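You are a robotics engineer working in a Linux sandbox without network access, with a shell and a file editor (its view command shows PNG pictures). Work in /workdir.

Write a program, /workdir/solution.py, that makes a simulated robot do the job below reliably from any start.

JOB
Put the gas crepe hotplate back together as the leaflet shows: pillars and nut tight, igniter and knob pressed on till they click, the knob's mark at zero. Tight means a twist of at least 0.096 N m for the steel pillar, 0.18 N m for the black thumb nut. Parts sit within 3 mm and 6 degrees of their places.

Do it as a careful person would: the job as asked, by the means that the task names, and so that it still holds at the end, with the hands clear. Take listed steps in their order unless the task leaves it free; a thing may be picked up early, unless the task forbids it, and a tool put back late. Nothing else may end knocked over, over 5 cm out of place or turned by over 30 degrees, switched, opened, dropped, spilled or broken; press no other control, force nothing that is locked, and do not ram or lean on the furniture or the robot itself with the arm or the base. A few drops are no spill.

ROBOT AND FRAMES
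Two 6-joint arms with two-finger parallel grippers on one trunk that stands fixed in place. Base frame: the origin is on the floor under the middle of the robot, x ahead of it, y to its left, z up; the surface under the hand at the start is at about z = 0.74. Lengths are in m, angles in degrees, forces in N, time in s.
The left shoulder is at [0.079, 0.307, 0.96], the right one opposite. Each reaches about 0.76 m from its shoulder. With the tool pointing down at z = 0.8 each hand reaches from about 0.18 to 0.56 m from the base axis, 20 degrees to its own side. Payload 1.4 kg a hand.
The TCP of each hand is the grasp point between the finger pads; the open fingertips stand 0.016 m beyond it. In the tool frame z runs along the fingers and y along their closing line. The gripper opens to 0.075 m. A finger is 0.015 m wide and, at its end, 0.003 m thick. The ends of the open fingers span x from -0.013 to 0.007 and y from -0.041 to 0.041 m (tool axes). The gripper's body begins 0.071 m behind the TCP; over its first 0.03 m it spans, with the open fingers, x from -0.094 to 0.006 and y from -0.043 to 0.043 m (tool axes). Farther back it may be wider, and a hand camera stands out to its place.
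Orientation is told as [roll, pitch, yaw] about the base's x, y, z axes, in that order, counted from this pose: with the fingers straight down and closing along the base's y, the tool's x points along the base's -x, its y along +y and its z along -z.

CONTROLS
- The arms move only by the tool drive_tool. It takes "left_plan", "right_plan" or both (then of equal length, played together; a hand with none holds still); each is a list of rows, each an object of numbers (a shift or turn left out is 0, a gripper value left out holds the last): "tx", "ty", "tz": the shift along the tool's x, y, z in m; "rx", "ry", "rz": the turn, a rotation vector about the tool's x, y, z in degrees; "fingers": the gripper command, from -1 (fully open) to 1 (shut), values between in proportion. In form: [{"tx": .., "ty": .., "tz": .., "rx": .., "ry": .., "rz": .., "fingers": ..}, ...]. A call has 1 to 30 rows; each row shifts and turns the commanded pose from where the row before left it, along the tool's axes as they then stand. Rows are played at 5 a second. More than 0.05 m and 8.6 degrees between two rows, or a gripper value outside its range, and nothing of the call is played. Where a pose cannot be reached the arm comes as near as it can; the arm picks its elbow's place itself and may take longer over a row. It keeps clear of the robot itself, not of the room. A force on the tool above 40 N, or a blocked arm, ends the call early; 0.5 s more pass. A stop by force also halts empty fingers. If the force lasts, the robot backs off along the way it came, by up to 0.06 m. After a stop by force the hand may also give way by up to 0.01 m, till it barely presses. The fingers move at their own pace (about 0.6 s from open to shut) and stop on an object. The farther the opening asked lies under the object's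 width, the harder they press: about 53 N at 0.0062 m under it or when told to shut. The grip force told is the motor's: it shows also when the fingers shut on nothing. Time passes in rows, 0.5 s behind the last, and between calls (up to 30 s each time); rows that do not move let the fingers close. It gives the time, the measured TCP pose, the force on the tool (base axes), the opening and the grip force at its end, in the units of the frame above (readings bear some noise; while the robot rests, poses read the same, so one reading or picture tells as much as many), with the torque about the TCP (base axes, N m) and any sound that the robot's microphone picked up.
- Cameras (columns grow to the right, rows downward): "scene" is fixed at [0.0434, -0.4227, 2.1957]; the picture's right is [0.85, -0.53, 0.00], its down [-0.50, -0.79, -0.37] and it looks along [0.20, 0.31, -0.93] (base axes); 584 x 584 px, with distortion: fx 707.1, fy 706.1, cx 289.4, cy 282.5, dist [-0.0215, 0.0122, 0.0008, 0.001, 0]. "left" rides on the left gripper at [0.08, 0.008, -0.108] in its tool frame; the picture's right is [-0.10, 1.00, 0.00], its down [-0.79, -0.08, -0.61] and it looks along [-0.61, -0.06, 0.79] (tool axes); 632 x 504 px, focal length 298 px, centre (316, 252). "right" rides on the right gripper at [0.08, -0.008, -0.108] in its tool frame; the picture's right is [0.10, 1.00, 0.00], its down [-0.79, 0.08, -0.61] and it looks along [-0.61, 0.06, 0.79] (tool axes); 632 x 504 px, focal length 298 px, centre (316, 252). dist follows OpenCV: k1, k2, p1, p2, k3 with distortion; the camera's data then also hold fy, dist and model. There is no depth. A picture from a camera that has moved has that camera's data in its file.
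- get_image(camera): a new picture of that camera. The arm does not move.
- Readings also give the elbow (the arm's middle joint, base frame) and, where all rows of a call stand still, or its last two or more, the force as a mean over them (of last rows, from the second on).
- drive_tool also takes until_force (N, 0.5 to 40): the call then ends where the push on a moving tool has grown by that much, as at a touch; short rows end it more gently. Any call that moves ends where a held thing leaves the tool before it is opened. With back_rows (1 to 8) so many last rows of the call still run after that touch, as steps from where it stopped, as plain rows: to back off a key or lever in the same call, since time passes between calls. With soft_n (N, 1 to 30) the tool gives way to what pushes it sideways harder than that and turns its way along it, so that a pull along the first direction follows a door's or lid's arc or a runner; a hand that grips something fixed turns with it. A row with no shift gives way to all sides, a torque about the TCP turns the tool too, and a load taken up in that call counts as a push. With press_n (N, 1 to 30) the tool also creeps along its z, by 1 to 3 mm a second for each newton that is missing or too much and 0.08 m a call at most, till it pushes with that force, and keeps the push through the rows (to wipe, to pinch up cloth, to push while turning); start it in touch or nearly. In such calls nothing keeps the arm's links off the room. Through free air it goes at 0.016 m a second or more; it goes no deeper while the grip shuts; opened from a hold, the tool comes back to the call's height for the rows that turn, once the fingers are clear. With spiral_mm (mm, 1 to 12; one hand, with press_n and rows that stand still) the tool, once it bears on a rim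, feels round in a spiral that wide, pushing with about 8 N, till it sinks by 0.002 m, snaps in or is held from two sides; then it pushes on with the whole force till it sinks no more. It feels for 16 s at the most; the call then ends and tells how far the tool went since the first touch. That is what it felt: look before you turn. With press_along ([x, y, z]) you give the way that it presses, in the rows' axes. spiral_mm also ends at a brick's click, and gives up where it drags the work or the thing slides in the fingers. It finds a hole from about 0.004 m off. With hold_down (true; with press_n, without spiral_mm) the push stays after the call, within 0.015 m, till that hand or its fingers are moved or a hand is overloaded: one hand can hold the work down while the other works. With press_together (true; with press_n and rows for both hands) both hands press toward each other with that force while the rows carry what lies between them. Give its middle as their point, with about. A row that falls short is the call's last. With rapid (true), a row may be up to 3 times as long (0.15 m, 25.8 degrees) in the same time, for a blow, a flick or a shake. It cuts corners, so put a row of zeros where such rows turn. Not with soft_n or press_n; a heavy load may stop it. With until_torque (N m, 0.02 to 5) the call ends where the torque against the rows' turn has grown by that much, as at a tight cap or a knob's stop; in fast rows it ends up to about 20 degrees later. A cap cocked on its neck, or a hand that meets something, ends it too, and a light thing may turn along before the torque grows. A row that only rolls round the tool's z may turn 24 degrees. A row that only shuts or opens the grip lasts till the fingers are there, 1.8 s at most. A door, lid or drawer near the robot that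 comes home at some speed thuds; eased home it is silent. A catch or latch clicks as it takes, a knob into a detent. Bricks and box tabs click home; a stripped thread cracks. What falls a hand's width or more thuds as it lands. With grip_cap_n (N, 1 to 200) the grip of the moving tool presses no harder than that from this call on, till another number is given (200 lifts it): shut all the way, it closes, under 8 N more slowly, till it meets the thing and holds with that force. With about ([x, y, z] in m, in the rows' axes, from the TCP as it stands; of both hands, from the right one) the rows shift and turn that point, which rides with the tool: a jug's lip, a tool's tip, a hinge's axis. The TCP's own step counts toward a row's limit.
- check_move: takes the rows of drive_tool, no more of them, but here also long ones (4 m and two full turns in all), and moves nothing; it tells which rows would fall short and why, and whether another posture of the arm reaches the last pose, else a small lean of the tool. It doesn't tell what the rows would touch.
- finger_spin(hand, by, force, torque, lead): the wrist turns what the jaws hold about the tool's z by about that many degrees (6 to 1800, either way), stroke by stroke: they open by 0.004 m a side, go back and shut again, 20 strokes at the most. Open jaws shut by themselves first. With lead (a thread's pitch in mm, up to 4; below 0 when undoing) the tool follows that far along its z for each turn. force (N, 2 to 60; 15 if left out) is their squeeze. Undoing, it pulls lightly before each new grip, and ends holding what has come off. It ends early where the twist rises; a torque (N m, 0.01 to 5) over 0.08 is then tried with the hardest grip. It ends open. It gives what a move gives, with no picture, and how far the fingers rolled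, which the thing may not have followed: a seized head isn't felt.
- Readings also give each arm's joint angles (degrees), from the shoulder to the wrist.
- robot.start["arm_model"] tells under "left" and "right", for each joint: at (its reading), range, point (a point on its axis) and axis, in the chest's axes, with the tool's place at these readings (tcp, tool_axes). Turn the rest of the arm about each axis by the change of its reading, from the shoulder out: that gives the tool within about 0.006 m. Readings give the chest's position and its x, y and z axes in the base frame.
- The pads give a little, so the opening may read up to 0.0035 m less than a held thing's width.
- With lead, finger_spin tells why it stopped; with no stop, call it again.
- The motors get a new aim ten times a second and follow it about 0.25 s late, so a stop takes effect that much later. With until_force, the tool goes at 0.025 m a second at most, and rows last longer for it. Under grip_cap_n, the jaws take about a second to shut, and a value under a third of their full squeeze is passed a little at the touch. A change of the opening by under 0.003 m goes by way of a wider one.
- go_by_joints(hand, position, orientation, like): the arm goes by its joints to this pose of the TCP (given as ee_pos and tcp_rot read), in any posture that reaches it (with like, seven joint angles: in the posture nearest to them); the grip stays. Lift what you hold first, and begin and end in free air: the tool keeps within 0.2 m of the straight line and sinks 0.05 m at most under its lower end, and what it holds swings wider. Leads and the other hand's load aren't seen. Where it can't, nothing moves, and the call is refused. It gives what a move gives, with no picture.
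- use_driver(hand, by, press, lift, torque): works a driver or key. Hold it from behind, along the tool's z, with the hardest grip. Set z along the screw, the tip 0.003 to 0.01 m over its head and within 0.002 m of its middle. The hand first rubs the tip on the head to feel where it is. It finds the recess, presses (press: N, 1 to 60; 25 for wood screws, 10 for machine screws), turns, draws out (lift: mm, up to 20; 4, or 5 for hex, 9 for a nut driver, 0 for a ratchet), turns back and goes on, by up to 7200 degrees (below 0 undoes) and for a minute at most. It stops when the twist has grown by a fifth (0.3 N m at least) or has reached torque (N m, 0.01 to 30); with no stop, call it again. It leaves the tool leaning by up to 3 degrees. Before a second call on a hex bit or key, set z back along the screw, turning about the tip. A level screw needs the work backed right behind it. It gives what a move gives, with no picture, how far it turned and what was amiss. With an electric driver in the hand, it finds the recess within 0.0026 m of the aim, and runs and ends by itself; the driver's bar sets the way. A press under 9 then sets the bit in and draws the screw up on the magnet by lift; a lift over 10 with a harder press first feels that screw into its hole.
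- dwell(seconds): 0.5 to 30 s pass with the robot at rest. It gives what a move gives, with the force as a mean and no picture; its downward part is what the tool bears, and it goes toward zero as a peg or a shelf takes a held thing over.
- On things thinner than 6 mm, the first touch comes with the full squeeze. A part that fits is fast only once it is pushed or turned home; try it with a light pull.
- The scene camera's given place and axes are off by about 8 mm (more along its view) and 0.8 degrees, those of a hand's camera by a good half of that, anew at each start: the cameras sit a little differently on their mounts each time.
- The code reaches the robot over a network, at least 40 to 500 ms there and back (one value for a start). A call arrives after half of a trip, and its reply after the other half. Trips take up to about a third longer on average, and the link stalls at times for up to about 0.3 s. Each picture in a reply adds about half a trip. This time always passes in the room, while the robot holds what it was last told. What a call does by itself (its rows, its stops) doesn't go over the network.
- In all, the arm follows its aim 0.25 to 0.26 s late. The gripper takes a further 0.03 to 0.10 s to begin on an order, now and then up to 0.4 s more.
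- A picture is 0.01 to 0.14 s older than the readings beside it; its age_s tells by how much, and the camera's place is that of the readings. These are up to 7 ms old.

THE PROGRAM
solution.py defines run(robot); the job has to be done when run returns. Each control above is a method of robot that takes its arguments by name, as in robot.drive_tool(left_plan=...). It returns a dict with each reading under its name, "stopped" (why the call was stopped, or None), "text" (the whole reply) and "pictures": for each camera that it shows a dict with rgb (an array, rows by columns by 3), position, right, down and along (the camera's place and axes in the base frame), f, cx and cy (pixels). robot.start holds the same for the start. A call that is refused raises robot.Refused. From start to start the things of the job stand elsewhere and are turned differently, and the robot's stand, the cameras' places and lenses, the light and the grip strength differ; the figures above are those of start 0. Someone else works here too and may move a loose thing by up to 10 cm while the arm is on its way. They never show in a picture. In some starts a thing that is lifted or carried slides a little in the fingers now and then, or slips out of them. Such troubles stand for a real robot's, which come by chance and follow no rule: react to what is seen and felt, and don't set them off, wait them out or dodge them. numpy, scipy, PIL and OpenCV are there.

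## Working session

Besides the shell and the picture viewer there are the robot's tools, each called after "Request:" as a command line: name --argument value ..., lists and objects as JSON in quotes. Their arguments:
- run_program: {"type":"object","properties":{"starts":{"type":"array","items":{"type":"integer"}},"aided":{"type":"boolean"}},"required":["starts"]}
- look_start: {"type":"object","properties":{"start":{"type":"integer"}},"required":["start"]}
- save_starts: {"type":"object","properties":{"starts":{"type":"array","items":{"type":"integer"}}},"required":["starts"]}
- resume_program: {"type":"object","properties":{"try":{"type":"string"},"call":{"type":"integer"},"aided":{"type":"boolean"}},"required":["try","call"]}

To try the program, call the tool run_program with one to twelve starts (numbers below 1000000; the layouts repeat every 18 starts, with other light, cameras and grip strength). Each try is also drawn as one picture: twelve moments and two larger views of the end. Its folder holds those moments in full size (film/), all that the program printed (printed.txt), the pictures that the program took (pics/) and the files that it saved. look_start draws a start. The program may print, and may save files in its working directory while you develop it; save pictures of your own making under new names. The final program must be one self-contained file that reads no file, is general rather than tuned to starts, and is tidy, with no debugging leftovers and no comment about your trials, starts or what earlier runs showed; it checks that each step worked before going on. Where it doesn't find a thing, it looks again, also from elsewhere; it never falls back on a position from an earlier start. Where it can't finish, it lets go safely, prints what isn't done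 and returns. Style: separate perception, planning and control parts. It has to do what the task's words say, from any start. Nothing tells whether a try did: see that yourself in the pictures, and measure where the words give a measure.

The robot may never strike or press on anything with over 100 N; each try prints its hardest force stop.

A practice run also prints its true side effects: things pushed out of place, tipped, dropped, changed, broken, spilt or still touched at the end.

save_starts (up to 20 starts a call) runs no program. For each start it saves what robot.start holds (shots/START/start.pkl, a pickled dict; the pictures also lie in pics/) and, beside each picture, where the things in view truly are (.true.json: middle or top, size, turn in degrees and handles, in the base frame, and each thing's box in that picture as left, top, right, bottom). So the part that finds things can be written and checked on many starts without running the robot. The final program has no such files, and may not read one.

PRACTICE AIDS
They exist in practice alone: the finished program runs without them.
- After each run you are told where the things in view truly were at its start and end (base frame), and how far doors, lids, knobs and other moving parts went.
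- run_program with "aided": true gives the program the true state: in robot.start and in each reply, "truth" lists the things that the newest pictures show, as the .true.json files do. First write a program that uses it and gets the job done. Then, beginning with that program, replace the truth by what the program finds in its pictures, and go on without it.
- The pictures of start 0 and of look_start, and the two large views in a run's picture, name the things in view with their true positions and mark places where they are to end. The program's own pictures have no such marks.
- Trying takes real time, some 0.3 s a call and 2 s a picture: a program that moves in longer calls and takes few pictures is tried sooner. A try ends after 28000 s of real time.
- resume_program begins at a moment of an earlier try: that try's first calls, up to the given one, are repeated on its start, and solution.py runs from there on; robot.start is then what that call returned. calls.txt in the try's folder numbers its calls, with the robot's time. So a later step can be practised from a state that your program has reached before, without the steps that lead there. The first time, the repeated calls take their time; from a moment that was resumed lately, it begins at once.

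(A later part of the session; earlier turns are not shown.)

```bash
cd /workdir && cat src/l_plan.py src/k_space.py
```

```text
# ======================================================================================
# Planning: holds, and the legs by which a part gets to its seat
# ======================================================================================

YAWS = np.arange(0, 360, 10)
STAGING_COST, DRAG_COST = 2.5, 10.0
STROKE_REACH, BODY_SHIFT = 0.705, 0.041
SHIELD_FLARE = 8.0

# For each kind: the width between the pads, the height of the fingertips over its foot, and the grip force.
GRIPS = {PILLAR: (0.018, 0.040, 35), IGNITER: (0.016, 0.031, 25), SLEEVE: (0.025, 0.005, 20), NUT: (0.027, 0.0065, 25),
         CAP: (0.0255, 0.004, 20), KNOB: (0.035, 0.006, 30), BURNER: (0.0355, 0.0118, 45), SHIELD: (0.005, 0.006, 55),
         PLATE: (0.005, None, 200), POST: (0.012, 0.022, 200)}


class Hold:
    """A way to hold a part: the tool's pose in the part's frame, before a turn about the part's axis.

    A hold that drags has the shut fingers lying on the part's top."""

    def __init__(self, kind, tool, cost=0.0, drags=False):
        self.kind, self.tool, self.cost, self.drags = kind, tool, cost, drags
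        self.width, _, self.force = GRIPS[kind]
        self.opening = 0.0 if drags else self.width + (0.014 if kind in (SHIELD, PLATE) else 0.012)

    def at(self, pose, yaw):
        return pose @ Pose(R=rot_z(yaw)) @ self.tool

    def way_out(self, pose, yaw):
        """The direction in which the open fingers come off the part."""
        return pose.R @ rot_z(yaw) @ HANDLES[0].R[:, 2] if self.kind is PLATE else UP


def pinch(point, lean, pad):
    """The leaning tool that has a point (x, z) of its pads at this point."""
    R = tool_axes(0, lean)
    return Pose(point - R @ [pad[0], 0.0, pad[1]], R)


def holds_of(kind):
    height = GRIPS[kind][1]
    if kind in (PILLAR, IGNITER):
        return [Hold(kind, pinch(UP * (height + 0.012 * (60 < lean < 80)), lean, (-0.003, 0.016 if abs(lean) < 80 else 0.012)))
                for lean in (-100, -90, -55, -50, -45, -40, -20, -10, 0, 10, 20, 30, 37, 44, 50, 55, 60, 65, 70, 90, 100)]
    if kind is POST:
        return [Hold(kind, pinch(UP * height, lean, (-0.003, 0.008))) for lean in (30, 37, 44, 50, 55)]
    if kind is PLATE:
        return [Hold(kind, HANDLES[0] @ Pose(R=rot_z(turn)) @ pinch(np.array([HANDLE_LEG, 0, -0.031]), lean, (-0.002, 0.0165)),
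                     abs(lean - 20) / 30) for turn in (0, 180) for lean in (5, 15, 25, 35, 45)]
    corners = [(lean, (-0.003 + 0.007 * np.clip(lean / 30, -1, 1), 0.017)) for lean in (-20, -10, 0, 10, 20, 30, 37, 44, 50, 54)]
    if kind is SHIELD:
        walls = [Pose([0.0, side * 0.077, height], rot_x(-side * SHIELD_FLARE)) for side in (-1, 1)]
        return [Hold(kind, wall @ pinch(np.zeros(3), lean, pad)) for lean, pad in corners for wall in walls]
    return [Hold(kind, pinch(UP * height, lean, pad)) for lean, pad in corners]


def drags_of(kind):
    """The flat of the fingers on the far half of a part's top: this reaches farther than any pinch."""
    top = np.array([0.006, 0.0, HUB_TOP if kind is BURNER else kind.height])
    axes = [tool_axes(0, lean) @ rot_z(roll) for lean in (42, 48, 53, 57, 60, 63, 65) for roll in (-90, 90)]
    return [Hold(kind, Pose(top - R @ [-0.003, 0.0, 0.016] + UP * 0.0035, R), drags=True) for R in axes]


HOLDS = {kind: holds_of(kind) for kind in GRIPS}
DRAGS = {kind: drags_of(kind) for kind in (SLEEVE, BURNER, NUT, CAP, KNOB)}


def tool_costs(linkage, tools, balls, space, rises=(0.0, 0.02, 0.045)):
    """How awkward it is to bring the tool straight down to each pose; infinite where it cannot be done."""
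    leans = np.array([angle_between(tool.R[:, 2], -UP) for tool in tools])
    margins = np.array([joint_margin(linkage.joints(tool)) if lean < 72 else 0 for tool, lean in zip(tools, leans)])
    costs, good = np.full(len(tools), math.inf), np.nonzero(margins > 1.5)[0]
    if len(good):
        gap, floor = (np.reshape(gaps, (len(good), -1)).min(1)
                      for gaps in space.gaps(balls, [tools[k].raised(rise) for k in good for rise in rises]))
        low = np.array([space.table + 0.008 - (tools[k].apply(HAND_BALLS[:, :3])[:, 2] - HAND_BALLS[:, 3]).min() for k in good])
        crowding = np.array([0.26 - length(tools[k].apply([0.05, 0.0, -0.1])[:2]) for k in good])
        terms = [leans[good] / 35, (14 - margins[good]) / 9, (0.008 - gap) / 0.004, low / 0.004, crowding / 0.05]
        costs[good] = np.where((gap > 0.001) & (floor > 0.0012), np.sum(np.maximum(terms, 0) ** 2, 0), math.inf)
    return costs


def levelled(pose):
    """The pose of a lying round part, rolled so that its y axis is level."""
    y = unit(np.cross(UP, pose.R[:, 2]))
    return Pose(pose.p, np.c_[np.cross(y, pose.R[:, 2]), y, pose.R[:, 2]]) if pose.tilt > 45 else pose


def hold_costs(linkage, holds, pose, space):
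    """The cost of each hold, at each yaw, on a part with this pose."""
    kind, costs = holds[0].kind, np.full((len(holds), len(YAWS)), math.inf)
    step = 180 if pose.tilt > 45 or kind is PLATE else 60 if kind is BURNER and not holds[0].drags else 10
    if length((pose.p - arm_base(linkage.hand))[:2]) < 0.77 + kind.radius:
        for row, hold in enumerate(holds):
            tools = [hold.at(pose, yaw) for yaw in YAWS[::step // 10]]
            costs[row, ::step // 10] = hold.cost + tool_costs(linkage, tools, gripper_balls(hold.opening), space)
    return costs


class Leg:
    """One carry of a part by one hand, to its seat or to a stop on the table."""

    def __init__(self, hand, thing, hold, yaw, goal, cost):
        self.hand, self.thing, self.hold, self.yaw, self.goal, self.cost, self.final = hand, thing, hold, yaw, goal, cost, False


def best_leg(hand, thing, goal, first, second):
    """The leg by the cheapest hold that suits the tables of costs at both of its ends."""
    period = thing.kind.repeat // 10 or 1
    first, second = (costs.reshape(len(costs), -1, period) for costs in (first, second))
    total = first.min(1) + second.min(1)
    row, offset = np.unravel_index(np.argmin(total), total.shape)
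    pick, place = (YAWS[np.argmin(costs[row, :, offset]) * period + offset] for costs in (first, second))
    return Leg(hand, thing, HOLDS[thing.kind][row], pick, goal @ Pose(R=rot_z(place - pick)), total[row, offset])


def free_spots(radius, space, border, hands, count):
    """Places on the table, well apart, where a part can be left between two legs."""
    points = np.array([(x, y, space.table) for x in np.arange(0.2, 0.72, 0.02) for y in np.arange(-0.7, 0.7, 0.02)])
    room = np.min([thing.distance(points + UP * 0.004) for thing in space.things], 0) - radius
    room = np.minimum(room, [depth_within(border, point) - radius for point in points])
    reach = np.max([np.linalg.norm((points - arm_base(hand))[:, :2], axis=1) for hand in hands], 0)
    worth = np.where((room > 0.012) & (reach < 0.68), np.minimum(room, 0.06) - 0.25 * np.abs(reach - 0.45), -math.inf)
    spots = []
    while len(spots) < count and np.isfinite(worth.max()):
        spots.append(points[np.argmax(worth)])
        worth[np.linalg.norm(points - spots[-1], axis=1) < 0.05] = -math.inf
    return spots


class Route:
    """The ways in which one part can get from where it is to a seat."""

    def __init__(self, linkages, thing, seat, space, border):
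        thing.pose = levelled(thing.pose)
        self.linkages, self.thing, self.seat, self.space, self.border = linkages, thing, seat, space.without(thing), border
        self.picks, self.places = ({hand: self.costs(hand, pose) for hand in HANDS} for pose in (thing.pose, seat))

    def costs(self, hand, pose):
        return hold_costs(self.linkages[hand], HOLDS[self.thing.kind], pose, self.space)

    def direct(self):
        for hand in HANDS:
            leg = best_leg(hand, self.thing, self.seat, self.picks[hand], self.places[hand])
            leg.final = True
            yield leg

    def staged(self, first, second):
        """Legs that stand the part on the table, from where the second hand takes it on."""
        thing = self.thing
        for spot in free_spots(thing.kind.radius, self.space, self.border, (first, second), 8):
            stops = {hand: self.costs(hand, Pose(spot)) for hand in {first, second}}
            for steps in range(thing.kind.repeat // 10 or 1):
                there, onward = (np.roll(stops[hand], -steps, 1) for hand in (first, second))
                leg = best_leg(first, thing, Pose(spot, rot_z(10 * steps)), self.picks[first], there)
                leg.cost += STAGING_COST + best_leg(second, thing, self.seat, onward, self.places[second]).cost
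                yield leg

    def relaid(self, hand):
        """Legs that lay a lying part down elsewhere, from where it can be stood up."""
        thing, kind = self.thing, self.thing.kind
        spots = free_spots(kind.height / 2, self.space, self.border, [hand], 8)
        standing = np.min([self.costs(hand, Pose(spot)) for spot in spots] or [self.places[hand]], 0)
        for spot, turn in itertools.product(spots, range(0, 360, 30)):
            pose = Pose(spot, rot_z(turn)) @ Pose([-kind.height / 2, 0.0, kind.radius], rot_y(90))
            there = self.costs(hand, pose)
            leg = best_leg(hand, thing, pose, self.picks[hand], there)
            leg.cost += 2 * STAGING_COST + best_leg(hand, thing, pose, there, standing).cost
            yield leg

    def dragged(self, hand):
        """Legs that draw a far part nearer."""
        thing, linkage, holds = self.thing, self.linkages[hand], DRAGS[self.thing.kind]
        inward = (arm_base(hand) - thing.pose.p)[:2]
        first = hold_costs(linkage, holds, thing.pose, self.space) if length(inward) > 0.68 else np.full(1, math.inf)
        for turn, way in itertools.product((0, -25, 25), (0.055, 0.03)) if np.isfinite(first.min()) else ():
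            goal = thing.pose.shifted(bearing(heading(inward) + turn) * way)
            lane = np.linspace(thing.pose.p, goal.p, 6)[1:] + UP * 0.005
            if all(other.distance(lane).min() > thing.kind.radius + 0.004 for other in self.space.things):
                total = np.maximum(first, hold_costs(linkage, holds, goal, self.space))
                row, column = np.unravel_index(np.argmin(total), total.shape)
                yield Leg(hand, thing, holds[row], YAWS[column], goal, DRAG_COST + total[row, column] / 4 + abs(turn) / 20 - 20 * way)

    def first_leg(self):
        """The first leg of the cheapest way, or None."""
        thing, legs = self.thing, list(self.direct())

        def dearer_than(cost):
            return min(leg.cost for leg in legs) > cost

        for first, second in itertools.product(HANDS, HANDS):
            if dearer_than(self.picks[first].min() + self.places[second].min() + STAGING_COST + 1):
                legs += self.staged(first, second)
        if np.isfinite(min(costs.min() for costs in self.places.values())):
            for hand in HANDS:
                if thing.pose.tilt > 45 and dearer_than(self.picks[hand].min() + 2 * STAGING_COST + 6):
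                    legs += self.relaid(hand)
            if thing.pose.tilt < 45 and thing.kind in DRAGS and min(costs.min() for costs in self.picks.values()) > 6:
                legs += self.dragged(nearest_hand(thing.pose.p))
        best = min(legs, key=lambda leg: leg.cost)
        return best if np.isfinite(best.cost) else None


def plan_stroke(linkage, kind, pose, space):
    """The hold with the widest free swing about a part's axis: its worth, itself, and the yaws at which its strokes begin and end."""
    options = []
    for hold in HOLDS[kind]:
        balls = gripper_balls(hold.opening)
        costs = tool_costs(linkage, [hold.at(pose, yaw) for yaw in range(0, 360, 5)], balls, space, (0.0,))
        free = costs < min(costs.min() + 1.6, 1e9)
        for start in np.nonzero(free & ~np.roll(free, 1))[0]:
            run = int(np.argmin(np.roll(free, -start))) - 1
            middle, half = 5 * start + 2.5 * run, min(2.5 * run, 100)
            if run > 2:
                options.append((math.log(half) - 0.25 * costs.min(), hold, middle + half, middle - half))
    return max(options, key=lambda option: option[0], default=None)


def reach_to(point):
    return min(length((point - arm_base(hand))[:2]) for hand in HANDS)


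def plan_body_shift(linkages, body, space):
    """The leg that slides the body, by its post, so that its farthest stud can be worked on; None if there is no need or way."""
    stud = max(((body @ seat).p for seat in SEATS[PILLAR]), key=reach_to)
    if reach_to(stud) < STROKE_REACH:
        return None
    rim = body.apply(np.concatenate([solid.corners for solid in BODY.solids[1:5]]) * [1, 1, 0] + UP * 0.01)
    others = [thing for thing in space.things if thing.kind is not BODY]
    shifts = [bearing(a) * BODY_SHIFT * share for a in range(130, 231, 5) for share in (1.0, 0.85, 0.7)]
    post = Thing(POST, body.raised(PAN_FLOOR))
    post.seat = Pose(UP * PAN_FLOOR)
    for shift in sorted(shifts, key=lambda shift: reach_to(stud + shift)):
        if all(other.distance(rim + shift * share).min() > 0.005 for other in others for share in (0.5, 0.75, 1.0)):
            hand = nearest_hand(stud + shift)
            costs = hold_costs(linkages[hand], HOLDS[POST], post.pose, space) + np.abs(wrap(YAWS + body.yaw - heading(-shift))) / 20
            row, column = np.unravel_index(np.argmin(costs), costs.shape)
            if np.isfinite(costs[row, column]):
                return Leg(hand, post, HOLDS[POST][row], YAWS[column], post.pose.shifted(shift), costs[row, column])
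    return None


class Hunt:
    """Where a hidden peg may be, after the places at which a part did not go on."""

    OFFSETS = np.array([(x, y, 0.0) for x in np.arange(-6, 6.1, 0.4) for y in np.arange(-6, 6.1, 0.4)]) / 1000

    def __init__(self):
        self.belief = (1 + (np.linalg.norm(self.OFFSETS, axis=1) / 0.0025) ** 2) ** -2.5

    def nearness(self, offset):
        return np.exp(-(np.linalg.norm(self.OFFSETS - offset, axis=1) / 0.0011) ** 3)

    def next_after(self, miss):
        self.belief *= 1 - 0.85 * self.nearness(miss)
        return max(self.OFFSETS, key=lambda offset: self.belief @ self.nearness(offset))
# ======================================================================================
# Planning: free space, paths and places to look from
# ======================================================================================

FAR = 0.03
SIGHT_LINE = np.array([-math.sin(math.radians(20)), 0.0, math.cos(math.radians(20))])


def finger_balls():
    """Balls (x, y, z, radius) that fill one finger, y counted from its pad."""
    balls = []
    for z, thickness in ((16, 3), (9, 3.6), (1, 4.6), (-9, 6), (-20, 9.5), (-33, 14), (-48, 19), (-64, 23)):
        r = thickness / 2
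        front, back = 6 - 0.04 * z - r, -12 - 0.66 * (16 - z) + r
        balls += [(x, r, z, r) for x in np.linspace(back, front, 2 + int((front - back) / max(7, thickness)))]
    return np.array(balls) / 1000


def hand_balls():
    """Balls that fill the gripper's body, its rail, the camera on its bracket and the wrist."""
    balls = [(x, y, z, 18) for x in (-76, -55, -33, -12) for y in (-25, 0, 25) for z in (-89, -115, -140)]
    balls += [(x, y, -84, 13) for x in (-70, -45, -20, 0) for y in (-52, 52)]
    balls += [(x, y, z, 12) for x, z in ((83, -112), (70, -126)) for y in (-18, -6, 6, 18)]
    balls += [(48, 0, -135, 14), (24, 0, -140, 16), (-44, 0, -170, 40), (-44, 0, -215, 40)]
    return np.array(balls) / 1000


FINGER_BALLS, HAND_BALLS = finger_balls(), hand_balls()


def gripper_balls(opening):
    finger = FINGER_BALLS + [0, opening / 2, 0, 0]
    return np.concatenate([finger, finger * [1, -1, 1, 1], HAND_BALLS])


def load_balls(kind, in_tool):
    """Balls round a held thing, in the tool's frame."""
    if isinstance(kind, Turned):
        points, radius = np.outer(np.linspace(0.005, kind.height - 0.005, 5), UP), kind.radius
    else:
        points, radius = np.array([bearing(a) * r * kind.radius for a in range(0, 360, 12) for r in (0.3, 0.6, 0.95)]), 0.008
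    return np.c_[in_tool.apply(points), np.full(len(points), radius)]


class Space:
    """The table and the things on it, as obstacles."""

    def __init__(self, table, things):
        self.table, self.things = table, list(things)

    def without(self, *things):
        return Space(self.table, [t for t in self.things if t not in things])

    def gaps(self, balls, poses):
        """For each pose, the least gap of these balls to the things, and that to the table."""
        points = np.array([pose.apply(balls[:, :3]) for pose in poses])
        radii = np.broadcast_to(balls[:, 3], points.shape[:2])
        gaps, above = np.full(radii.shape, FAR), points[..., 2] - radii - self.table
        for thing in self.things:
            if thing.pose.tilt < 45:
                near = ((above < thing.pose.p[2] - self.table + thing.kind.height + FAR)
                        & (np.hypot(*np.moveaxis(points[..., :2] - thing.pose.p[:2], -1, 0)) - radii < thing.kind.radius + FAR))
            else:
                near = np.linalg.norm(points - thing.middle, axis=-1) - radii < thing.kind.height + FAR
            if near.any():
                gaps[near] = np.minimum(gaps[near], thing.distance(points[near]) - radii[near])
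        return gaps.min(1), above.min(1)

    def clearance(self, balls, poses):
        return float(np.min(self.gaps(balls, poses)))


def within_reach(linkage, pose):
    """The pose, drawn in toward the shoulder as far as the elbow needs."""
    inward = unit((arm_base(linkage.hand) - pose.p) * [1, 1, 0])
    for _ in range(80):
        if linkage.joints(pose)[2] > FOREARM_BEND + 7:
            break
        pose = pose.shifted(inward * 0.001)
    return pose


def between(linkage, first, last):
    """Poses along the straight way in joint space."""
    a, b = linkage.joints(first), linkage.joints(last)
    count = 2 + int(np.max(np.abs(b - a) * [1, 1, 1, 0.5, 0.5, 0.3]) / 1.5)
    return [linkage.pose(a + (b - a) * t) for t in np.linspace(0, 1, count)]


def column(linkage, pose, height, step=0.025):
    """Poses from this one straight up to a height, as far as the arm allows."""
    rise = height - pose.p[2]
    return [within_reach(linkage, pose.raised(z)) for z in np.linspace(0, rise, 2 + int(rise / step))[1:]] if rise > 0.001 else []


def plan_path(linkage, start, goal, space, balls, margin=0.018):
    """Up, across and down again, at the lowest height that keeps the margin; it halts at the corners."""
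    for height in min(start.p[2], goal.p[2]) + np.arange(0, 0.3, 0.015):
        up, down = [start] + column(linkage, start, height), [goal] + column(linkage, goal, height)
        if space.clearance(balls, between(linkage, up[-1], down[-1])) >= margin:
            break
    return (up[1:] + up[-1:] if len(up) > 1 else []) + (down[-1:] if len(down) > 1 else []) + down[::-1]


def rest_pose(hand):
    yaw = 40 * SIDE[hand]
    return Pose(arm_base(hand) + bearing(yaw) * 0.24 + UP * 0.02, tool_axes(yaw))


def plan_look(linkage, target, distance, space, earlier=(), steep=1.0, floor=0.0, side=None):
    """A tool pose whose camera sees the target from about that distance, unlike the earlier poses, and if it can from a side."""
    hand, balls, options = linkage.hand, gripper_balls(MAX_OPENING), []
    toward, others = heading(target - arm_base(hand)), [linkage.joints(pose) for pose in earlier]
    leans, turns = (range(-20, 45, 10), range(-75, 76, 15)) if side is None else (range(-60, 45, 10), range(-105, 106, 15))
    for scale, lean, turn in itertools.product((1, 1.25, 1.55, 1.9, 2.4, 3.0), leans, turns):
        R = tool_axes(toward + turn, lean)
        pose = Pose(target - R @ (SIGHT_LINE * distance * scale + MOUNT[hand].p), R)
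        q = linkage.joints(pose)
        if joint_margin(q) > 5 and pose.p[2] > space.table + floor and length(pose.p[:2]) > 0.24:
            likeness = max((1 - min(length((q - other) * [1, 1, 1, 1, 1, 0.6]) / 55, 1) for other in others), default=0)
            slant = ((lean + 10) / 50) ** 2 if side is None else (angle_between(-R @ SIGHT_LINE, side) / 30) ** 2
            options.append((2 * math.log(scale) + steep * slant + 0.2 * (turn / 75) ** 2 + 3 * likeness, pose))
    for _, pose in sorted(options, key=lambda option: option[0]):
        if space.clearance(balls, [pose]) > 0.025:
            return pose
    return None
```

```bash
cd /workdir && cat src/e_parts.py src/f_find.py
```

```text
# ======================================================================================
# Perception: the parts' shapes and their places on the body
# ======================================================================================

def corner_distance(*gaps):
    """Signed distance to a solid, from the signed gaps along its perpendicular directions."""
    return np.sqrt(sum(np.maximum(gap, 0) ** 2 for gap in gaps)) + np.minimum(np.maximum.reduce(gaps), 0)


class Drum:
    """An upright cylinder, or a tube if it has a bore."""

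    def __init__(self, radius, low, high, centre=(0.0, 0.0), bore=None):
        self.radius, self.low, self.high, self.centre, self.bore = radius, low, high, np.array(centre[:2]), bore
        self.extent = length(self.centre) + radius
        self.corners = np.array([bearing(a) * radius + [*self.centre, z] for a in range(0, 360, 15) for z in (low, high)])

    def distance(self, points):
        r = np.hypot(points[..., 0] - self.centre[0], points[..., 1] - self.centre[1])
        across = r - self.radius if self.bore is None else np.maximum(r - self.radius, self.bore - r)
        return corner_distance(across, np.maximum(self.low - points[..., 2], points[..., 2] - self.high))


class Block:
    """A box between two corners, turned about the frame's origin."""

    def __init__(self, first, second, R=np.eye(3)):
        self.middle, self.half, self.R = np.add(first, second) / 2, np.abs(np.subtract(first, second)) / 2, R
        self.corners = np.array(list(itertools.product(*zip(first, second)))) @ R.T
        self.high, self.extent = self.corners[:, 2].max(), np.linalg.norm(self.corners[:, :2], axis=1).max()

    def distance(self, points):
        return corner_distance(*np.moveaxis(np.abs(points @ self.R - self.middle) - self.half, -1, 0))


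def lathe_outline(profile, eye, style, spacing, face=None):
    """Silhouette of a convex turned shape; with a face style, also the near edge of its end face."""
    toward, away = heading(eye), length(eye[:2])
    corners = [(0.0, profile[0][1]), *profile, (0.0, profile[-1][1])]
    halves, parts = [], []

    def arc(radius, z, first, last, edge):
        count = round(math.radians(abs(last - first)) * radius / spacing)
        return circle(radius, z, edge, count, toward + first, toward + last)

    for (r0, z0), (r1, z1) in zip(corners, corners[1:]):
        cosine = (r0 * (z1 - z0) - (r0 - r1) * (eye[2] - z0)) / max((z1 - z0) * away, 1e-12)
        halves.append(math.degrees(math.acos(min(1.0, max(-1.0, cosine)))))
        if abs(cosine) < 1:
            count = round(min(math.hypot(r1 - r0, z1 - z0) / spacing, 12))
            parts += [segment(n * r0 + UP * z0, n * r1 + UP * z1, n * (z1 - z0) + UP * (r0 - r1), style, count)
                      for n in (bearing(toward - halves[-1]), bearing(toward + halves[-1]))]
    for (radius, z), below, above in zip(profile, halves, halves[1:]):
        parts += [arc(radius, z, below, above, style), arc(radius, z, -above, -below, style)]
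    if face is not None and halves[-1] == 180:
        parts.append(arc(*profile[-1], -min(halves[-2], 80), min(halves[-2], 80), face))
    return joined(parts)


def hidden_by(solids, points, eye):
    """Which points lie behind these solids, seen from the eye."""
    along = points + unit(eye - points) * np.r_[0.0015, 0.003, np.arange(0.005, 0.13, 0.004)][:, None, None]
    return np.any([(solid.distance(along) < -0.0004).any(0) for solid in solids], 0)


def millimetres(*pairs):
    return [(r / 1000, z / 1000) for r, z in pairs]


class Kind:
    """A kind of thing. Its frame stands in the middle of its foot, z along its axis.

    Repeat is the turn after which it looks the same, or 0 if it is round."""

    def __init__(self, name, solids, repeat=0, **facts):
        self.name, self.solids, self.repeat = name, solids, repeat
        self.radius, self.height = max(s.extent for s in solids), max(s.high for s in solids)
        self.__dict__.update(facts)


class Turned(Kind):
    """A small round part, given by its profile."""

    def __init__(self, name, profile, paint, style, face=None, extra=(), **facts):
        self.profile, self.style, self.face = millimetres(*profile), style, face
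        self.body_height = self.profile[-1][1]
        super().__init__(name, [Drum(max(r for r, _ in self.profile), 0.0, self.body_height), *extra],
                         paint=paint, level=self.body_height - 0.003, **facts)

    def outline(self, eye):
        return lathe_outline(self.profile, eye, self.style, self.radius / 5, self.face)


def shield_outline(eye):
    toward = heading(eye)
    parts = [circle(0.080, 0.0175, BLUE_EDGE, 40, toward + 75, toward + 285), circle(0.0068, 0.003, BLUE_HOLE, 12),
             circle(0.0795, 0.0175, ANY_EDGE, 20, toward - 60, toward + 60), circle(0.077, 0.0036, ANY_EDGE, 16, toward + 130, toward + 230)]
    if length(eye[:2]) > 0.08 + 0.25 * eye[2]:
        parts.append(circle(0.076, 0.0005, BLUE_EDGE, 16, toward - 45, toward + 45))
    return joined(parts)


NOZZLE_CIRCLE, HUB_RADIUS, HUB_TOP, BOSS_TOP, SPIGOT_TOP = 0.059, 0.018, 0.018, 0.012, 0.021
NOZZLES = [bearing(a) * NOZZLE_CIRCLE for a in range(0, 360, 60)]


def burner_outline(eye):
    parts = [circle(HUB_RADIUS, HUB_TOP, ANY_EDGE, 24), polygon([n[:2] * 0.115 for n in NOZZLES], HUB_TOP, DARK_EDGE, 2)]
    for nozzle in NOZZLES:
        spoke = Pose(nozzle, rot_z(heading(nozzle)))
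        seen_from = spoke.inv().apply(eye)
        parts.append(lathe_outline([(0.012, 0.0), (0.012, BOSS_TOP)], seen_from, GREY_EDGE, 0.005, ANY_EDGE).moved(spoke))
        parts.append(circle(0.0053, SPIGOT_TOP, ANY_EDGE, 6).moved(spoke))
        for y in (-0.0058, 0.0058):
            z = 0.001 if seen_from[1] / y > 1 else 0.0095
            parts.append(segment((-0.038, y, z), (-0.014, y, z), (0, y, 0), GREY_EDGE, 4).moved(spoke))
    outline = joined(parts)
    return outline.where(~hidden_by(BURNER.solids, outline.points, eye))


PLATE_RADIUS, PLATE_TOP, HANDLE_LEG = 0.1202, 0.009, 0.0217
HANDLES = [Pose(R=rot_z(turn)) @ Pose([0.0, 0.1218, 0.0408], rot_x(-10.5)) for turn in (0, 180)]


def handles_outline(eye):
    rods = [((-0.015, 0, 0), (0.015, 0, 0))] + [((x, 0, -0.006), (x, 0, -0.03)) for x in (-HANDLE_LEG, HANDLE_LEG)]
    return joined([rod(eye, *handle.apply(ends), 0.0027, ANY_EDGE, 6) for handle in HANDLES for ends in rods])


def plate_outline(eye):
    return lathe_outline([(PLATE_RADIUS, 0.0), (PLATE_RADIUS, PLATE_TOP)], eye, DARK_EDGE, 0.007) + handles_outline(eye)


BOARD_TOP = 0.012


def board_outline(eye):
    return polygon([(-0.028, -0.1), (0.028, -0.1), (0.028, 0.1), (-0.028, 0.1)], BOARD_TOP, ANY_EDGE, 14)


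def leaflet_outline(eye):
    sides = [segment((0.003, y, 0.005), (0.04, y, 0.073), (0, y, 0), GREY_EDGE, 10) for y in (-0.209, 0.209)]
    return joined([segment((-0.002, -0.2, 0.0), (-0.002, 0.2, 0.0), (-1, 0, 0), GREY_EDGE, 40), *sides])


def mark_outline(eye):
    return polygon([(0.0021, -0.002), (0.0159, -0.002), (0.0159, 0.002), (0.0021, 0.002)], 0.0223, BRIGHT_EDGE, 7).where(
        np.r_[0:7, 14:21, 24])


def knob_outline(eye):
    return Turned.outline(KNOB, eye) + mark_outline(eye)


def ends_outline(kind, eye):
    """What tells the two ends of a long part apart: the taper of its top and the hole in its foot."""
    outline = lathe_outline(kind.profile, eye, ANY_EDGE, 0.001)
    outline = outline.where(np.abs(outline.points[:, 2] - kind.body_height / 2) > kind.body_height / 2 - 0.0045)
    if -eye[2] > 0.3 * length(eye):
        outline += circle(0.0033, 0.0, ANY_EDGE, 20)
    return outline + flanks(eye, 0.0009, 0.053, 0.059, ANY_EDGE, 8) if kind is IGNITER else outline


def igniter_outline(eye):
    return Turned.outline(IGNITER, eye) + flanks(eye, 0.0009, 0.054, 0.059, ANY_EDGE, 2)


PILLAR = Turned("steel pillar", [(8.2, 0), (8.8, 1), (8.85, 64), (7, 68)], "white", ANY_EDGE, GREY_EDGE)
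IGNITER = Turned("white igniter", [(8, 0), (8, 48), (4.5, 52)], "white", ANY_EDGE, extra=[Drum(0.001, 0.052, 0.059)],
                 outline=igniter_outline)
SLEEVE = Turned("copper sleeve", [(12, 0), (12.4, 1), (12.4, 19), (11.5, 20)], "copper", RED_EDGE)
NUT = Turned("black thumb nut", [(10.3, 0), (13.4, 5.8), (13.5, 16)], "black", DARK_EDGE)
CAP = Turned("brass flame cap", [(12.6, 0.7), (12.75, 13.4), (11.1, 15.8)], "brass", BRASS_EDGE, BRIGHT_EDGE)
KNOB = Turned("gas knob", [(17.8, 0), (16.7, 20.7), (15.5, 22)], "black", DARK_EDGE, repeat=360, outline=knob_outline)
POST = Turned("centre post", [(6, 0), (6, 40)], "brass", BRASS_EDGE)
SHIELD = Kind("blue drip shield", [Drum(0.08, 0.0, 0.018, bore=0.078), Drum(0.078, 0.0, 0.002)],
              paint="blue", level=0.001, outline=shield_outline)
BURNER = Kind("star burner", [Drum(HUB_RADIUS, 0.0, HUB_TOP)]
              + [Block((-0.05, -0.0058, 0.001), (0.05, 0.0058, 0.0098), rot_z(yaw)) for yaw in (0, 60, 120)]
              + [Drum(0.012, 0.0, BOSS_TOP, n) for n in NOZZLES] + [Drum(0.0057, 0.0, SPIGOT_TOP, n) for n in NOZZLES],
              repeat=60, paint="grey", level=0.008, outline=burner_outline)
PLATE = Kind("baking plate", [Drum(PLATE_RADIUS, 0.0, PLATE_TOP)]
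             + [Block((-0.025, 0.112, 0.0), (0.025, 0.126, 0.044), rot_z(yaw)) for yaw in (0, 180)],
             repeat=180, paint="black", level=0.006, outline=plate_outline)
BOARD = Kind("peg board", [Block((-0.028, -0.1, 0.0), (0.028, 0.1, BOARD_TOP)), Block((-0.004, -0.08, 0.0), (0.004, 0.08, 0.021))],
             repeat=180, paint="beech", level=0.011, outline=board_outline)
LEAFLET = Kind("leaflet", [Block((0.0, -0.21, 0.0), (0.012, 0.21, 0.3), rot_y(29))],
               repeat=360, paint="grey", level=0.003, outline=leaflet_outline)
BODY = Kind("hotplate body", [Drum(PAN_RADIUS, 0.0, PAN_RIM, bore=PAN_WALL), Drum(PAN_RADIUS, 0.0, PAN_FLOOR),
                              Drum(0.006, PAN_FLOOR, HEX_TOP), Drum(0.003, HEX_TOP, POST_TOP),
                              Block((-BOX_FRONT, -BOX_HALF_WIDTH, 0.0), (-0.11, BOX_HALF_WIDTH, BOX_TOP)),
                              Drum(0.0035, BOX_TOP, SPINDLE_TOP, SPINDLE)]
            + [Drum(0.004, PAN_FLOOR, PIN_TOP, bearing(a) * STUD_CIRCLE) for a in (*STUD_HEADINGS, PIN_HEADING)], repeat=360)


class Thing:
    """A thing of some kind at a pose in the base frame."""

    def __init__(self, kind, pose):
        self.kind, self.pose = kind, pose
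        self.seat, self.fast, self.screwed = None, False, 0.0

    @property
    def middle(self):
        return self.pose.apply(UP * self.kind.height / 2)

    def distance(self, points):
        local = self.pose.inv().apply(points)
        return np.min([solid.distance(local) for solid in self.kind.solids], 0)

    def blot_out(self, view):
        """Marks the thing's place in a view as hidden."""
        for solid in self.kind.solids:
            corners = (view.camera.inv() @ self.pose).apply(solid.corners)
            if corners[:, 2].min() > 0.01:
                view.cover(corners, 3)

    def reversed(self):
        """The same thing end for end."""
        return Thing(self.kind, self.pose @ Pose(UP * self.kind.body_height, rot_x(180)))


# Where the parts sit, in the body's frame.
SEATS = {PILLAR: [Pose(bearing(a) * STUD_CIRCLE + UP * PAN_FLOOR) for a in STUD_HEADINGS],
         IGNITER: [Pose(bearing(PIN_HEADING) * STUD_CIRCLE + UP * PAN_FLOOR)],
         SHIELD: [Pose(UP * PAN_FLOOR)], SLEEVE: [Pose(UP * 0.0435)], BURNER: [Pose(UP * 0.0635, rot_z(30))], NUT: [Pose(UP * 0.082)],
         CAP: [Pose(bearing(a) * NOZZLE_CIRCLE + UP * 0.0755) for a in (30, -30, 90, -90, 150, -150)],
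         PLATE: [Pose(UP * 0.101)], KNOB: [Pose([*SPINDLE, BOX_TOP], rot_z(180))]}
# ======================================================================================
# Perception: finding things on the table
# ======================================================================================

CELL = 0.002
STANDING, LYING = (6, 6, 1, 0.2, 0.2, 4), (8, 8, 3, 8, 8, 10)
LEAST_MERIT = 0.27


def ramp(x, start, end):
    return np.clip((x - start) / (end - start), 0, 1)


def tints(view):
    """Logarithms of brightness, of green to red and of blue to red."""
    logs = np.log(cv2.GaussianBlur(view.rgb, (0, 0), 0.8) + 6)
    return np.stack([logs.mean(-1), logs[..., 1] - logs[..., 0], logs[..., 2] - logs[..., 0]], -1)


def wood_tint(views):
    """The usual tint of the table in one camera's pictures."""
    samples = np.concatenate([tints(view)[view.clear > 0][::40] for view in views])
    return np.median(samples[(samples[:, 2] < -0.25) & (samples[:, 2] > -1.0) & (samples[:, 1] > -0.35)], 0)


def dye(view, wood):
    """Gives the view a map, 0 to 255, of each paint; the table's wood is the yardstick."""
    light, green, blue = np.moveaxis(tints(view) - wood.astype(np.float32), -1, 0)
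    woody = ramp(np.abs(blue), 0.3, 0.15) * ramp(np.abs(green), 0.2, 0.1)
    table = (woody > 0.9) & (view.clear > 0)
    if table.sum() > 20000:
        light = light - np.clip(np.median(light[table]), -0.3, 0.3)
    grey = ramp(blue, 0.1, 0.25) * ramp(blue, 0.95, 0.75) * ramp(green, -0.12, 0.0)
    paints = {"wood": woody, "beech": woody * ramp(green, -0.01, -0.05) * ramp(light, -0.3, 0.0), "grey": grey,
              "black": grey * ramp(light, -0.15, -0.5), "white": grey * ramp(light, -0.55, -0.25),
              "brass": ramp(blue, -0.2, -0.45) * ramp(green, -0.35, -0.2), "copper": ramp(green, -0.2, -0.35),
              "blue": ramp(blue, 0.65, 0.9)}
    view.paints = {name: np.uint8(share * 255) for name, share in paints.items()}
    return view


def unhidden(outline, pose, eye, others):
    """The part of an outline, in the frame of this pose, that the other things leave in sight."""
    for other in others:
        there = other.pose.inv() @ pose
        outline = outline.where(~hidden_by(other.kind.solids, there.apply(outline.points), there.apply(eye)))
    return outline


def fit_thing(thing, views, spread, reaches=(5, 3, 2), others=(), pivot=None):
    """Lays a thing's outline on the edges in the views. The spread is that of its shift (mm) and turn (degrees)
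    about its middle, or about a pivot and along the pivot's axes.

    Returns the thing in its new pose, the share of its outline that lies on edges, and how many samples were in sight."""
    pivot = pivot or Pose(thing.middle)
    from_pivot = pivot.inv() @ thing.pose

    def moved(x):
        return pivot @ Pose().nudged(x) @ from_pivot

    def outline(eye):
        return unhidden(thing.kind.outline(eye), thing.pose, eye, others)

    sights = [(view, outline, lambda x, camera=view.camera.inv(): camera @ moved(x)) for view in views]
    x, _, agree, count = fit_edges(sights, np.zeros(6), 0, spread, reaches)
    return Thing(thing.kind, moved(x)), agree / max(count, 1), count


def seek_thing(thing, view, spread, others=(), pivot=None):
    """As fit_thing in one view, for a thing that may be far off: it also starts from the best of many guesses."""
    pivot = pivot or Pose(thing.middle)
    nudges = np.random.default_rng(0).normal(size=(400, 6)) * spread * 1.5
    guesses = [pivot @ Pose().nudged(x) @ pivot.inv() @ thing.pose for x in nudges]
    outline = thing.kind.outline(thing.pose.inv().apply(view.camera.p))
    scores = placement_scores(view, outline, [view.camera.inv() @ pose for pose in guesses], 3)
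    fits = [fit_thing(Thing(thing.kind, pose), [view], spread, (9, 5, 3, 2), others, pivot)
            for pose in [thing.pose] + [guesses[k] for k in np.argsort(-scores)[:4]]]
    return max(fits, key=lambda fit: fit[1] + 0.1 * (fit is fits[0]))


def best_views(views, thing, count):
    """The views that show the thing from nearest and highest."""
    points = thing.pose.apply(thing.kind.outline(np.array([0.1, 0.0, 0.3])).points)

    def worth(view):
        offset = view.camera.p - thing.pose.p
        return view.shows(view.project(points)).mean() * offset[2] / length(offset) ** 2

    ranked = sorted(((worth(view), k) for k, view in enumerate(views)), reverse=True)[:count]
    return [views[k] for value, k in ranked if value > max(0.3 * ranked[0][0], 0.5)]


def turn_thing(thing, views):
    """The plate or the knob, turned so that its handles or its mark lie on theirs in the views."""
    outline, step, full = (handles_outline, 2, 14) if thing.kind is PLATE else (mark_outline, 6, 100)

    def score(pose):
        return sum(placement_scores(view, outline(pose.inv().apply(view.camera.p)), [view.camera.inv() @ pose], 2, full=full)[0]
                   for view in views)

    return Thing(thing.kind, max((thing.pose @ Pose(R=rot_z(turn)) for turn in range(0, thing.kind.repeat, step)), key=score))


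def orient_thing(thing, views, others):
    """A lying part, fitted anew and with its foot at the right end. One that fell beside the peg board has its foot there."""
    def evidence(guess):
        total = 0.0
        for view in views:
            pose = fit_thing(guess, [view], (1.5, 1.5, 1.5, 1, 1, 1), (3, 2), others)[0].pose
            eye, to_camera = pose.inv().apply(view.camera.p), view.camera.inv() @ pose
            edges = Edges(view, unhidden(ends_outline(thing.kind, eye), pose, eye, others), to_camera, 2)
            total += (edges.support(to_camera, 0.6) - 0.5 * len(edges.weight)) * (0.2 / length(eye)) ** 2
        return total

    def toppled(guess):
        return any(other.kind is BOARD and other.distance(guess.pose.p) < 0.008 for other in others)

    thing = fit_thing(thing, views, LYING, (9, 5, 3, 2), others)[0]
    guesses = [fit_thing(end, views, LYING, (5, 3, 2), others)[0] for end in (thing, thing.reversed())]
    dbg("ends", [evidence(guess) for guess in guesses], [toppled(guess) for guess in guesses], guesses[0].middle * 1000, guesses[0].pose.R[:, 2])  #DBG
    return max(guesses, key=lambda guess: evidence(guess) + 12 * toppled(guess))


def stances(kind, table):
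    """The ways in which a thing may rest over the origin: poses, and the level at which it shows best."""
    turns = {BURNER: range(0, 60, 6), BOARD: range(0, 180, 4), LEAFLET: range(-30, 31, 2)}.get(kind, [0])
    found = [([Pose(UP * table, rot_z(turn)) for turn in turns], table + kind.level)]
    if kind in (PILLAR, IGNITER):
        found.append(([Pose(UP * (table + BOARD_TOP))], table + BOARD_TOP + kind.level))
        lying = Pose([-kind.body_height / 2, 0, table + 0.011], rot_y(90))
        found.append(([Pose(R=rot_z(turn)) @ lying for turn in range(0, 180, 12)], table + 0.014))
    return found


def clash(first, second):
    """Whether two things could not both be where they are."""
    if first.kind.radius > second.kind.radius:
        first, second = second, first
    if second.kind in (BOARD, PLATE):
        return first.pose.tilt < 45 and second.distance(first.pose.raised(0.003).p) < -0.001
    axis = first.pose.apply(np.outer(np.linspace(0.15, 0.85, 6) * first.kind.height, UP))
    return second.distance(axis).min() < min(0.6 * first.kind.radius, 0.01)


def depth_within(border, point):
    return cv2.pointPolygonTest(border, (float(point[0]), float(point[1])), True)


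class Chart:
    """Maps of a part of the table from above, put together from several views."""

    def __init__(self, views, table, middle, reach, known, border=None):
        self.views, self.table, self.known, self.maps = views, table, [], {}
        self.corner = np.asarray(middle[:2]) - reach
        self.shape = tuple(int(2 * r / CELL) for r in reach)
        x, y = (np.float32(self.corner[k] + CELL * np.arange(self.shape[k])) for k in range(2))
        self.points = np.stack(np.broadcast_arrays(x[:, None], y[None], np.float32(0)), -1)
        self.clear, self.weights = [view.clear * np.uint8(255) for view in views], []
        for view in views:
            offset = self.points + np.float32(UP * table - view.camera.p)
            square = np.einsum("ijk,ijk->ij", offset, offset)
            ahead = offset @ np.float32(view.camera.R[:, 2]) > 0.08
            self.weights.append(np.float32((view.camera.p[2] - table) / 255) / square * (square < 0.3) * ahead)
        self.wood = self.level("wood", table)
        self.border = self.table_border() if border is None else border
        for thing in known:
            self.learn(thing)

    def table_border(self):
        """The outline round the large stretches of wood."""
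        wood = cv2.morphologyEx(np.uint8(self.wood > 0.5), cv2.MORPH_OPEN, np.ones((15, 15), np.uint8))
        _, labels, stats, _ = cv2.connectedComponentsWithStats(wood)
        large = (labels > 0) & (stats[labels, cv2.CC_STAT_AREA] > 0.25 * stats[1:, cv2.CC_STAT_AREA].max())
        return cv2.convexHull(self.points[large][:, :2].copy())

    def learn(self, thing):
        """Takes a thing as known; a tall one is blotted out of the views."""
        self.known.append(thing)
        hull = {BODY: np.r_[circle(PAN_RADIUS, 0.0, ANY_EDGE, 30).points, circle(PAN_RADIUS, PAN_RIM, ANY_EDGE, 30).points],
                LEAFLET: np.array(list(itertools.product([0], np.linspace(-0.21, 0.21, 15), np.linspace(0, 0.3, 15)))) @ rot_y(29).T}
        if thing.kind in hull:
            for view, clear in zip(self.views, self.clear):
                seen = view.camera.inv().apply(thing.pose.apply(hull[thing.kind]))
                if (seen[:, 2] > 0.03).any():
                    cv2.fillConvexPoly(clear, cv2.convexHull(np.int32(view.pixels(seen[seen[:, 2] > 0.03]))), 0)
            self.maps = {}

    def level(self, paint, z):
        """The mean share of a paint, over the views, on the level plane at height z."""
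        if (paint, z) not in self.maps:
            total = np.zeros(self.shape + (2,), np.float32) + np.float32([0, 0.3])
            for view, clear, weight in zip(self.views, self.clear, self.weights):
                lens = np.array([[view.f, 0, view.centre[0]], [0, view.f, view.centre[1]], [0, 0, 1]])
                grid = np.c_[[0, CELL, 0], [CELL, 0, 0], np.r_[self.corner, z] - view.camera.p]
                total += weight[..., None] * cv2.warpPerspective(
                    np.dstack([view.paints[paint] & clear, clear]), lens @ view.camera.R.T @ grid, self.shape[::-1],
                    flags=cv2.INTER_LINEAR | cv2.WARP_INVERSE_MAP)
            self.maps[paint, z] = total[..., 0] / total[..., 1]
        return self.maps[paint, z]

    def match(self, kind, pose, z):
        """For each cell: how much more of its paint a thing there has than its surroundings, which must be wood in part."""
        half = int((kind.radius + (kind.height / 2 if pose.tilt > 45 else 0) + 0.014) / CELL)
        steps = np.arange(-half, half + 1) * CELL
        inside = np.uint8(Thing(kind, pose).distance(np.stack(np.broadcast_arrays(steps[:, None], steps[None], z), -1)) < 0)
        away = cv2.distanceTransform(1 - inside, cv2.DIST_L2, 3) * CELL
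        inside, ring = (np.float32(mask / mask.sum()) for mask in (inside, (away > 0.004) & (away < 0.012)))
        contrast = cv2.filter2D(self.level(kind.paint, z), -1, inside - ring, borderType=cv2.BORDER_CONSTANT)
        return contrast * (cv2.filter2D(self.wood, -1, ring, borderType=cv2.BORDER_CONSTANT) > 0.2)

    def seeds(self, kind, count):
        """Likely poses of things of a kind, each with its contrast."""
        for poses, z in stances(kind, self.table):
            matches = np.array([self.match(kind, pose, z) for pose in poses])
            score, left = matches.max(0), count
            while left and score.max() > 0.15:
                cell = np.unravel_index(np.argmax(score), self.shape)
                seed = Thing(kind, poses[int(np.argmax(matches[:, cell[0], cell[1]]))].shifted(self.points[cell]))
                if self.possible(seed):
                    left -= 1
                    yield seed, float(score[cell])
                cv2.circle(score, (int(cell[1]), int(cell[0])), int(np.clip(kind.radius, 0.016, 0.05) / CELL), 0, -1)

    def possible(self, thing):
        if depth_within(self.border, thing.middle) < -0.004:
            return False
        on_board = thing.pose.tilt < 45 and thing.pose.p[2] > self.table + BOARD_TOP / 2
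        if on_board and not any(other.kind is BOARD and other.distance(thing.pose.p) < 0.005 for other in self.known):
            return False
        return not any(clash(thing, other) for other in self.known if other.kind is not BOARD or not on_board)

    def candidates(self, kind, count):
        """Fitted things of a kind with their merits."""
        found = []
        for seed, contrast in self.seeds(kind, count):
            views, lying, seed_height = best_views(self.views, seed, 5), seed.pose.tilt > 45, seed.pose.p[2]
            if not views:
                continue
            if kind in (PLATE, KNOB):
                seed = turn_thing(fit_thing(seed, views, STANDING, (14, 9, 5) if kind is PLATE else (5, 3))[0], views)
            ends = [seed, seed.reversed()] if kind is IGNITER and lying else [seed]
            reaches = (5, 3, 2) if isinstance(kind, Turned) else (14, 9, 5, 3, 2)
            thing, share, _ = max((fit_thing(end, views, LYING if lying else STANDING, reaches) for end in ends), key=lambda fit: fit[1])
            if not lying:
                thing.pose = Pose([*thing.pose.p[:2], seed_height], rot_z(thing.pose.yaw))
            thing.merit = share * math.sqrt(contrast) * min(1.0, 0.5 + 0.2 * len(views))
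            if thing.merit > LEAST_MERIT:
                found.append(thing)
        return found

    def find(self, wanted):
        """The best set of things that do not clash; wanted lists a kind as often as it is missing."""
        found = []
        for paint in dict.fromkeys((kind.paint, isinstance(kind, Turned) or kind) for kind in wanted):
            kinds = [kind for kind in wanted if (kind.paint, isinstance(kind, Turned) or kind) == paint]
            pool = [thing for kind in dict.fromkeys(kinds) for thing in self.candidates(kind, len(kinds) + 2)]
            pool.sort(key=lambda thing: -thing.merit)
            for thing in max((best_set([first] + pool, kinds) for first in pool), default=[],
                             key=lambda things: sum(thing.merit - 0.2 for thing in things)):
                self.learn(thing)
                found.append(thing)
        return found


def best_set(pool, kinds):
    """Takes things in their order, as long as their kind is wanted and they do not clash."""
    chosen = []
    for thing in pool:
        if sum(other.kind is thing.kind for other in chosen) < kinds.count(thing.kind) and not any(clash(thing, other) for other in chosen):
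            chosen.append(thing)
    return chosen
```

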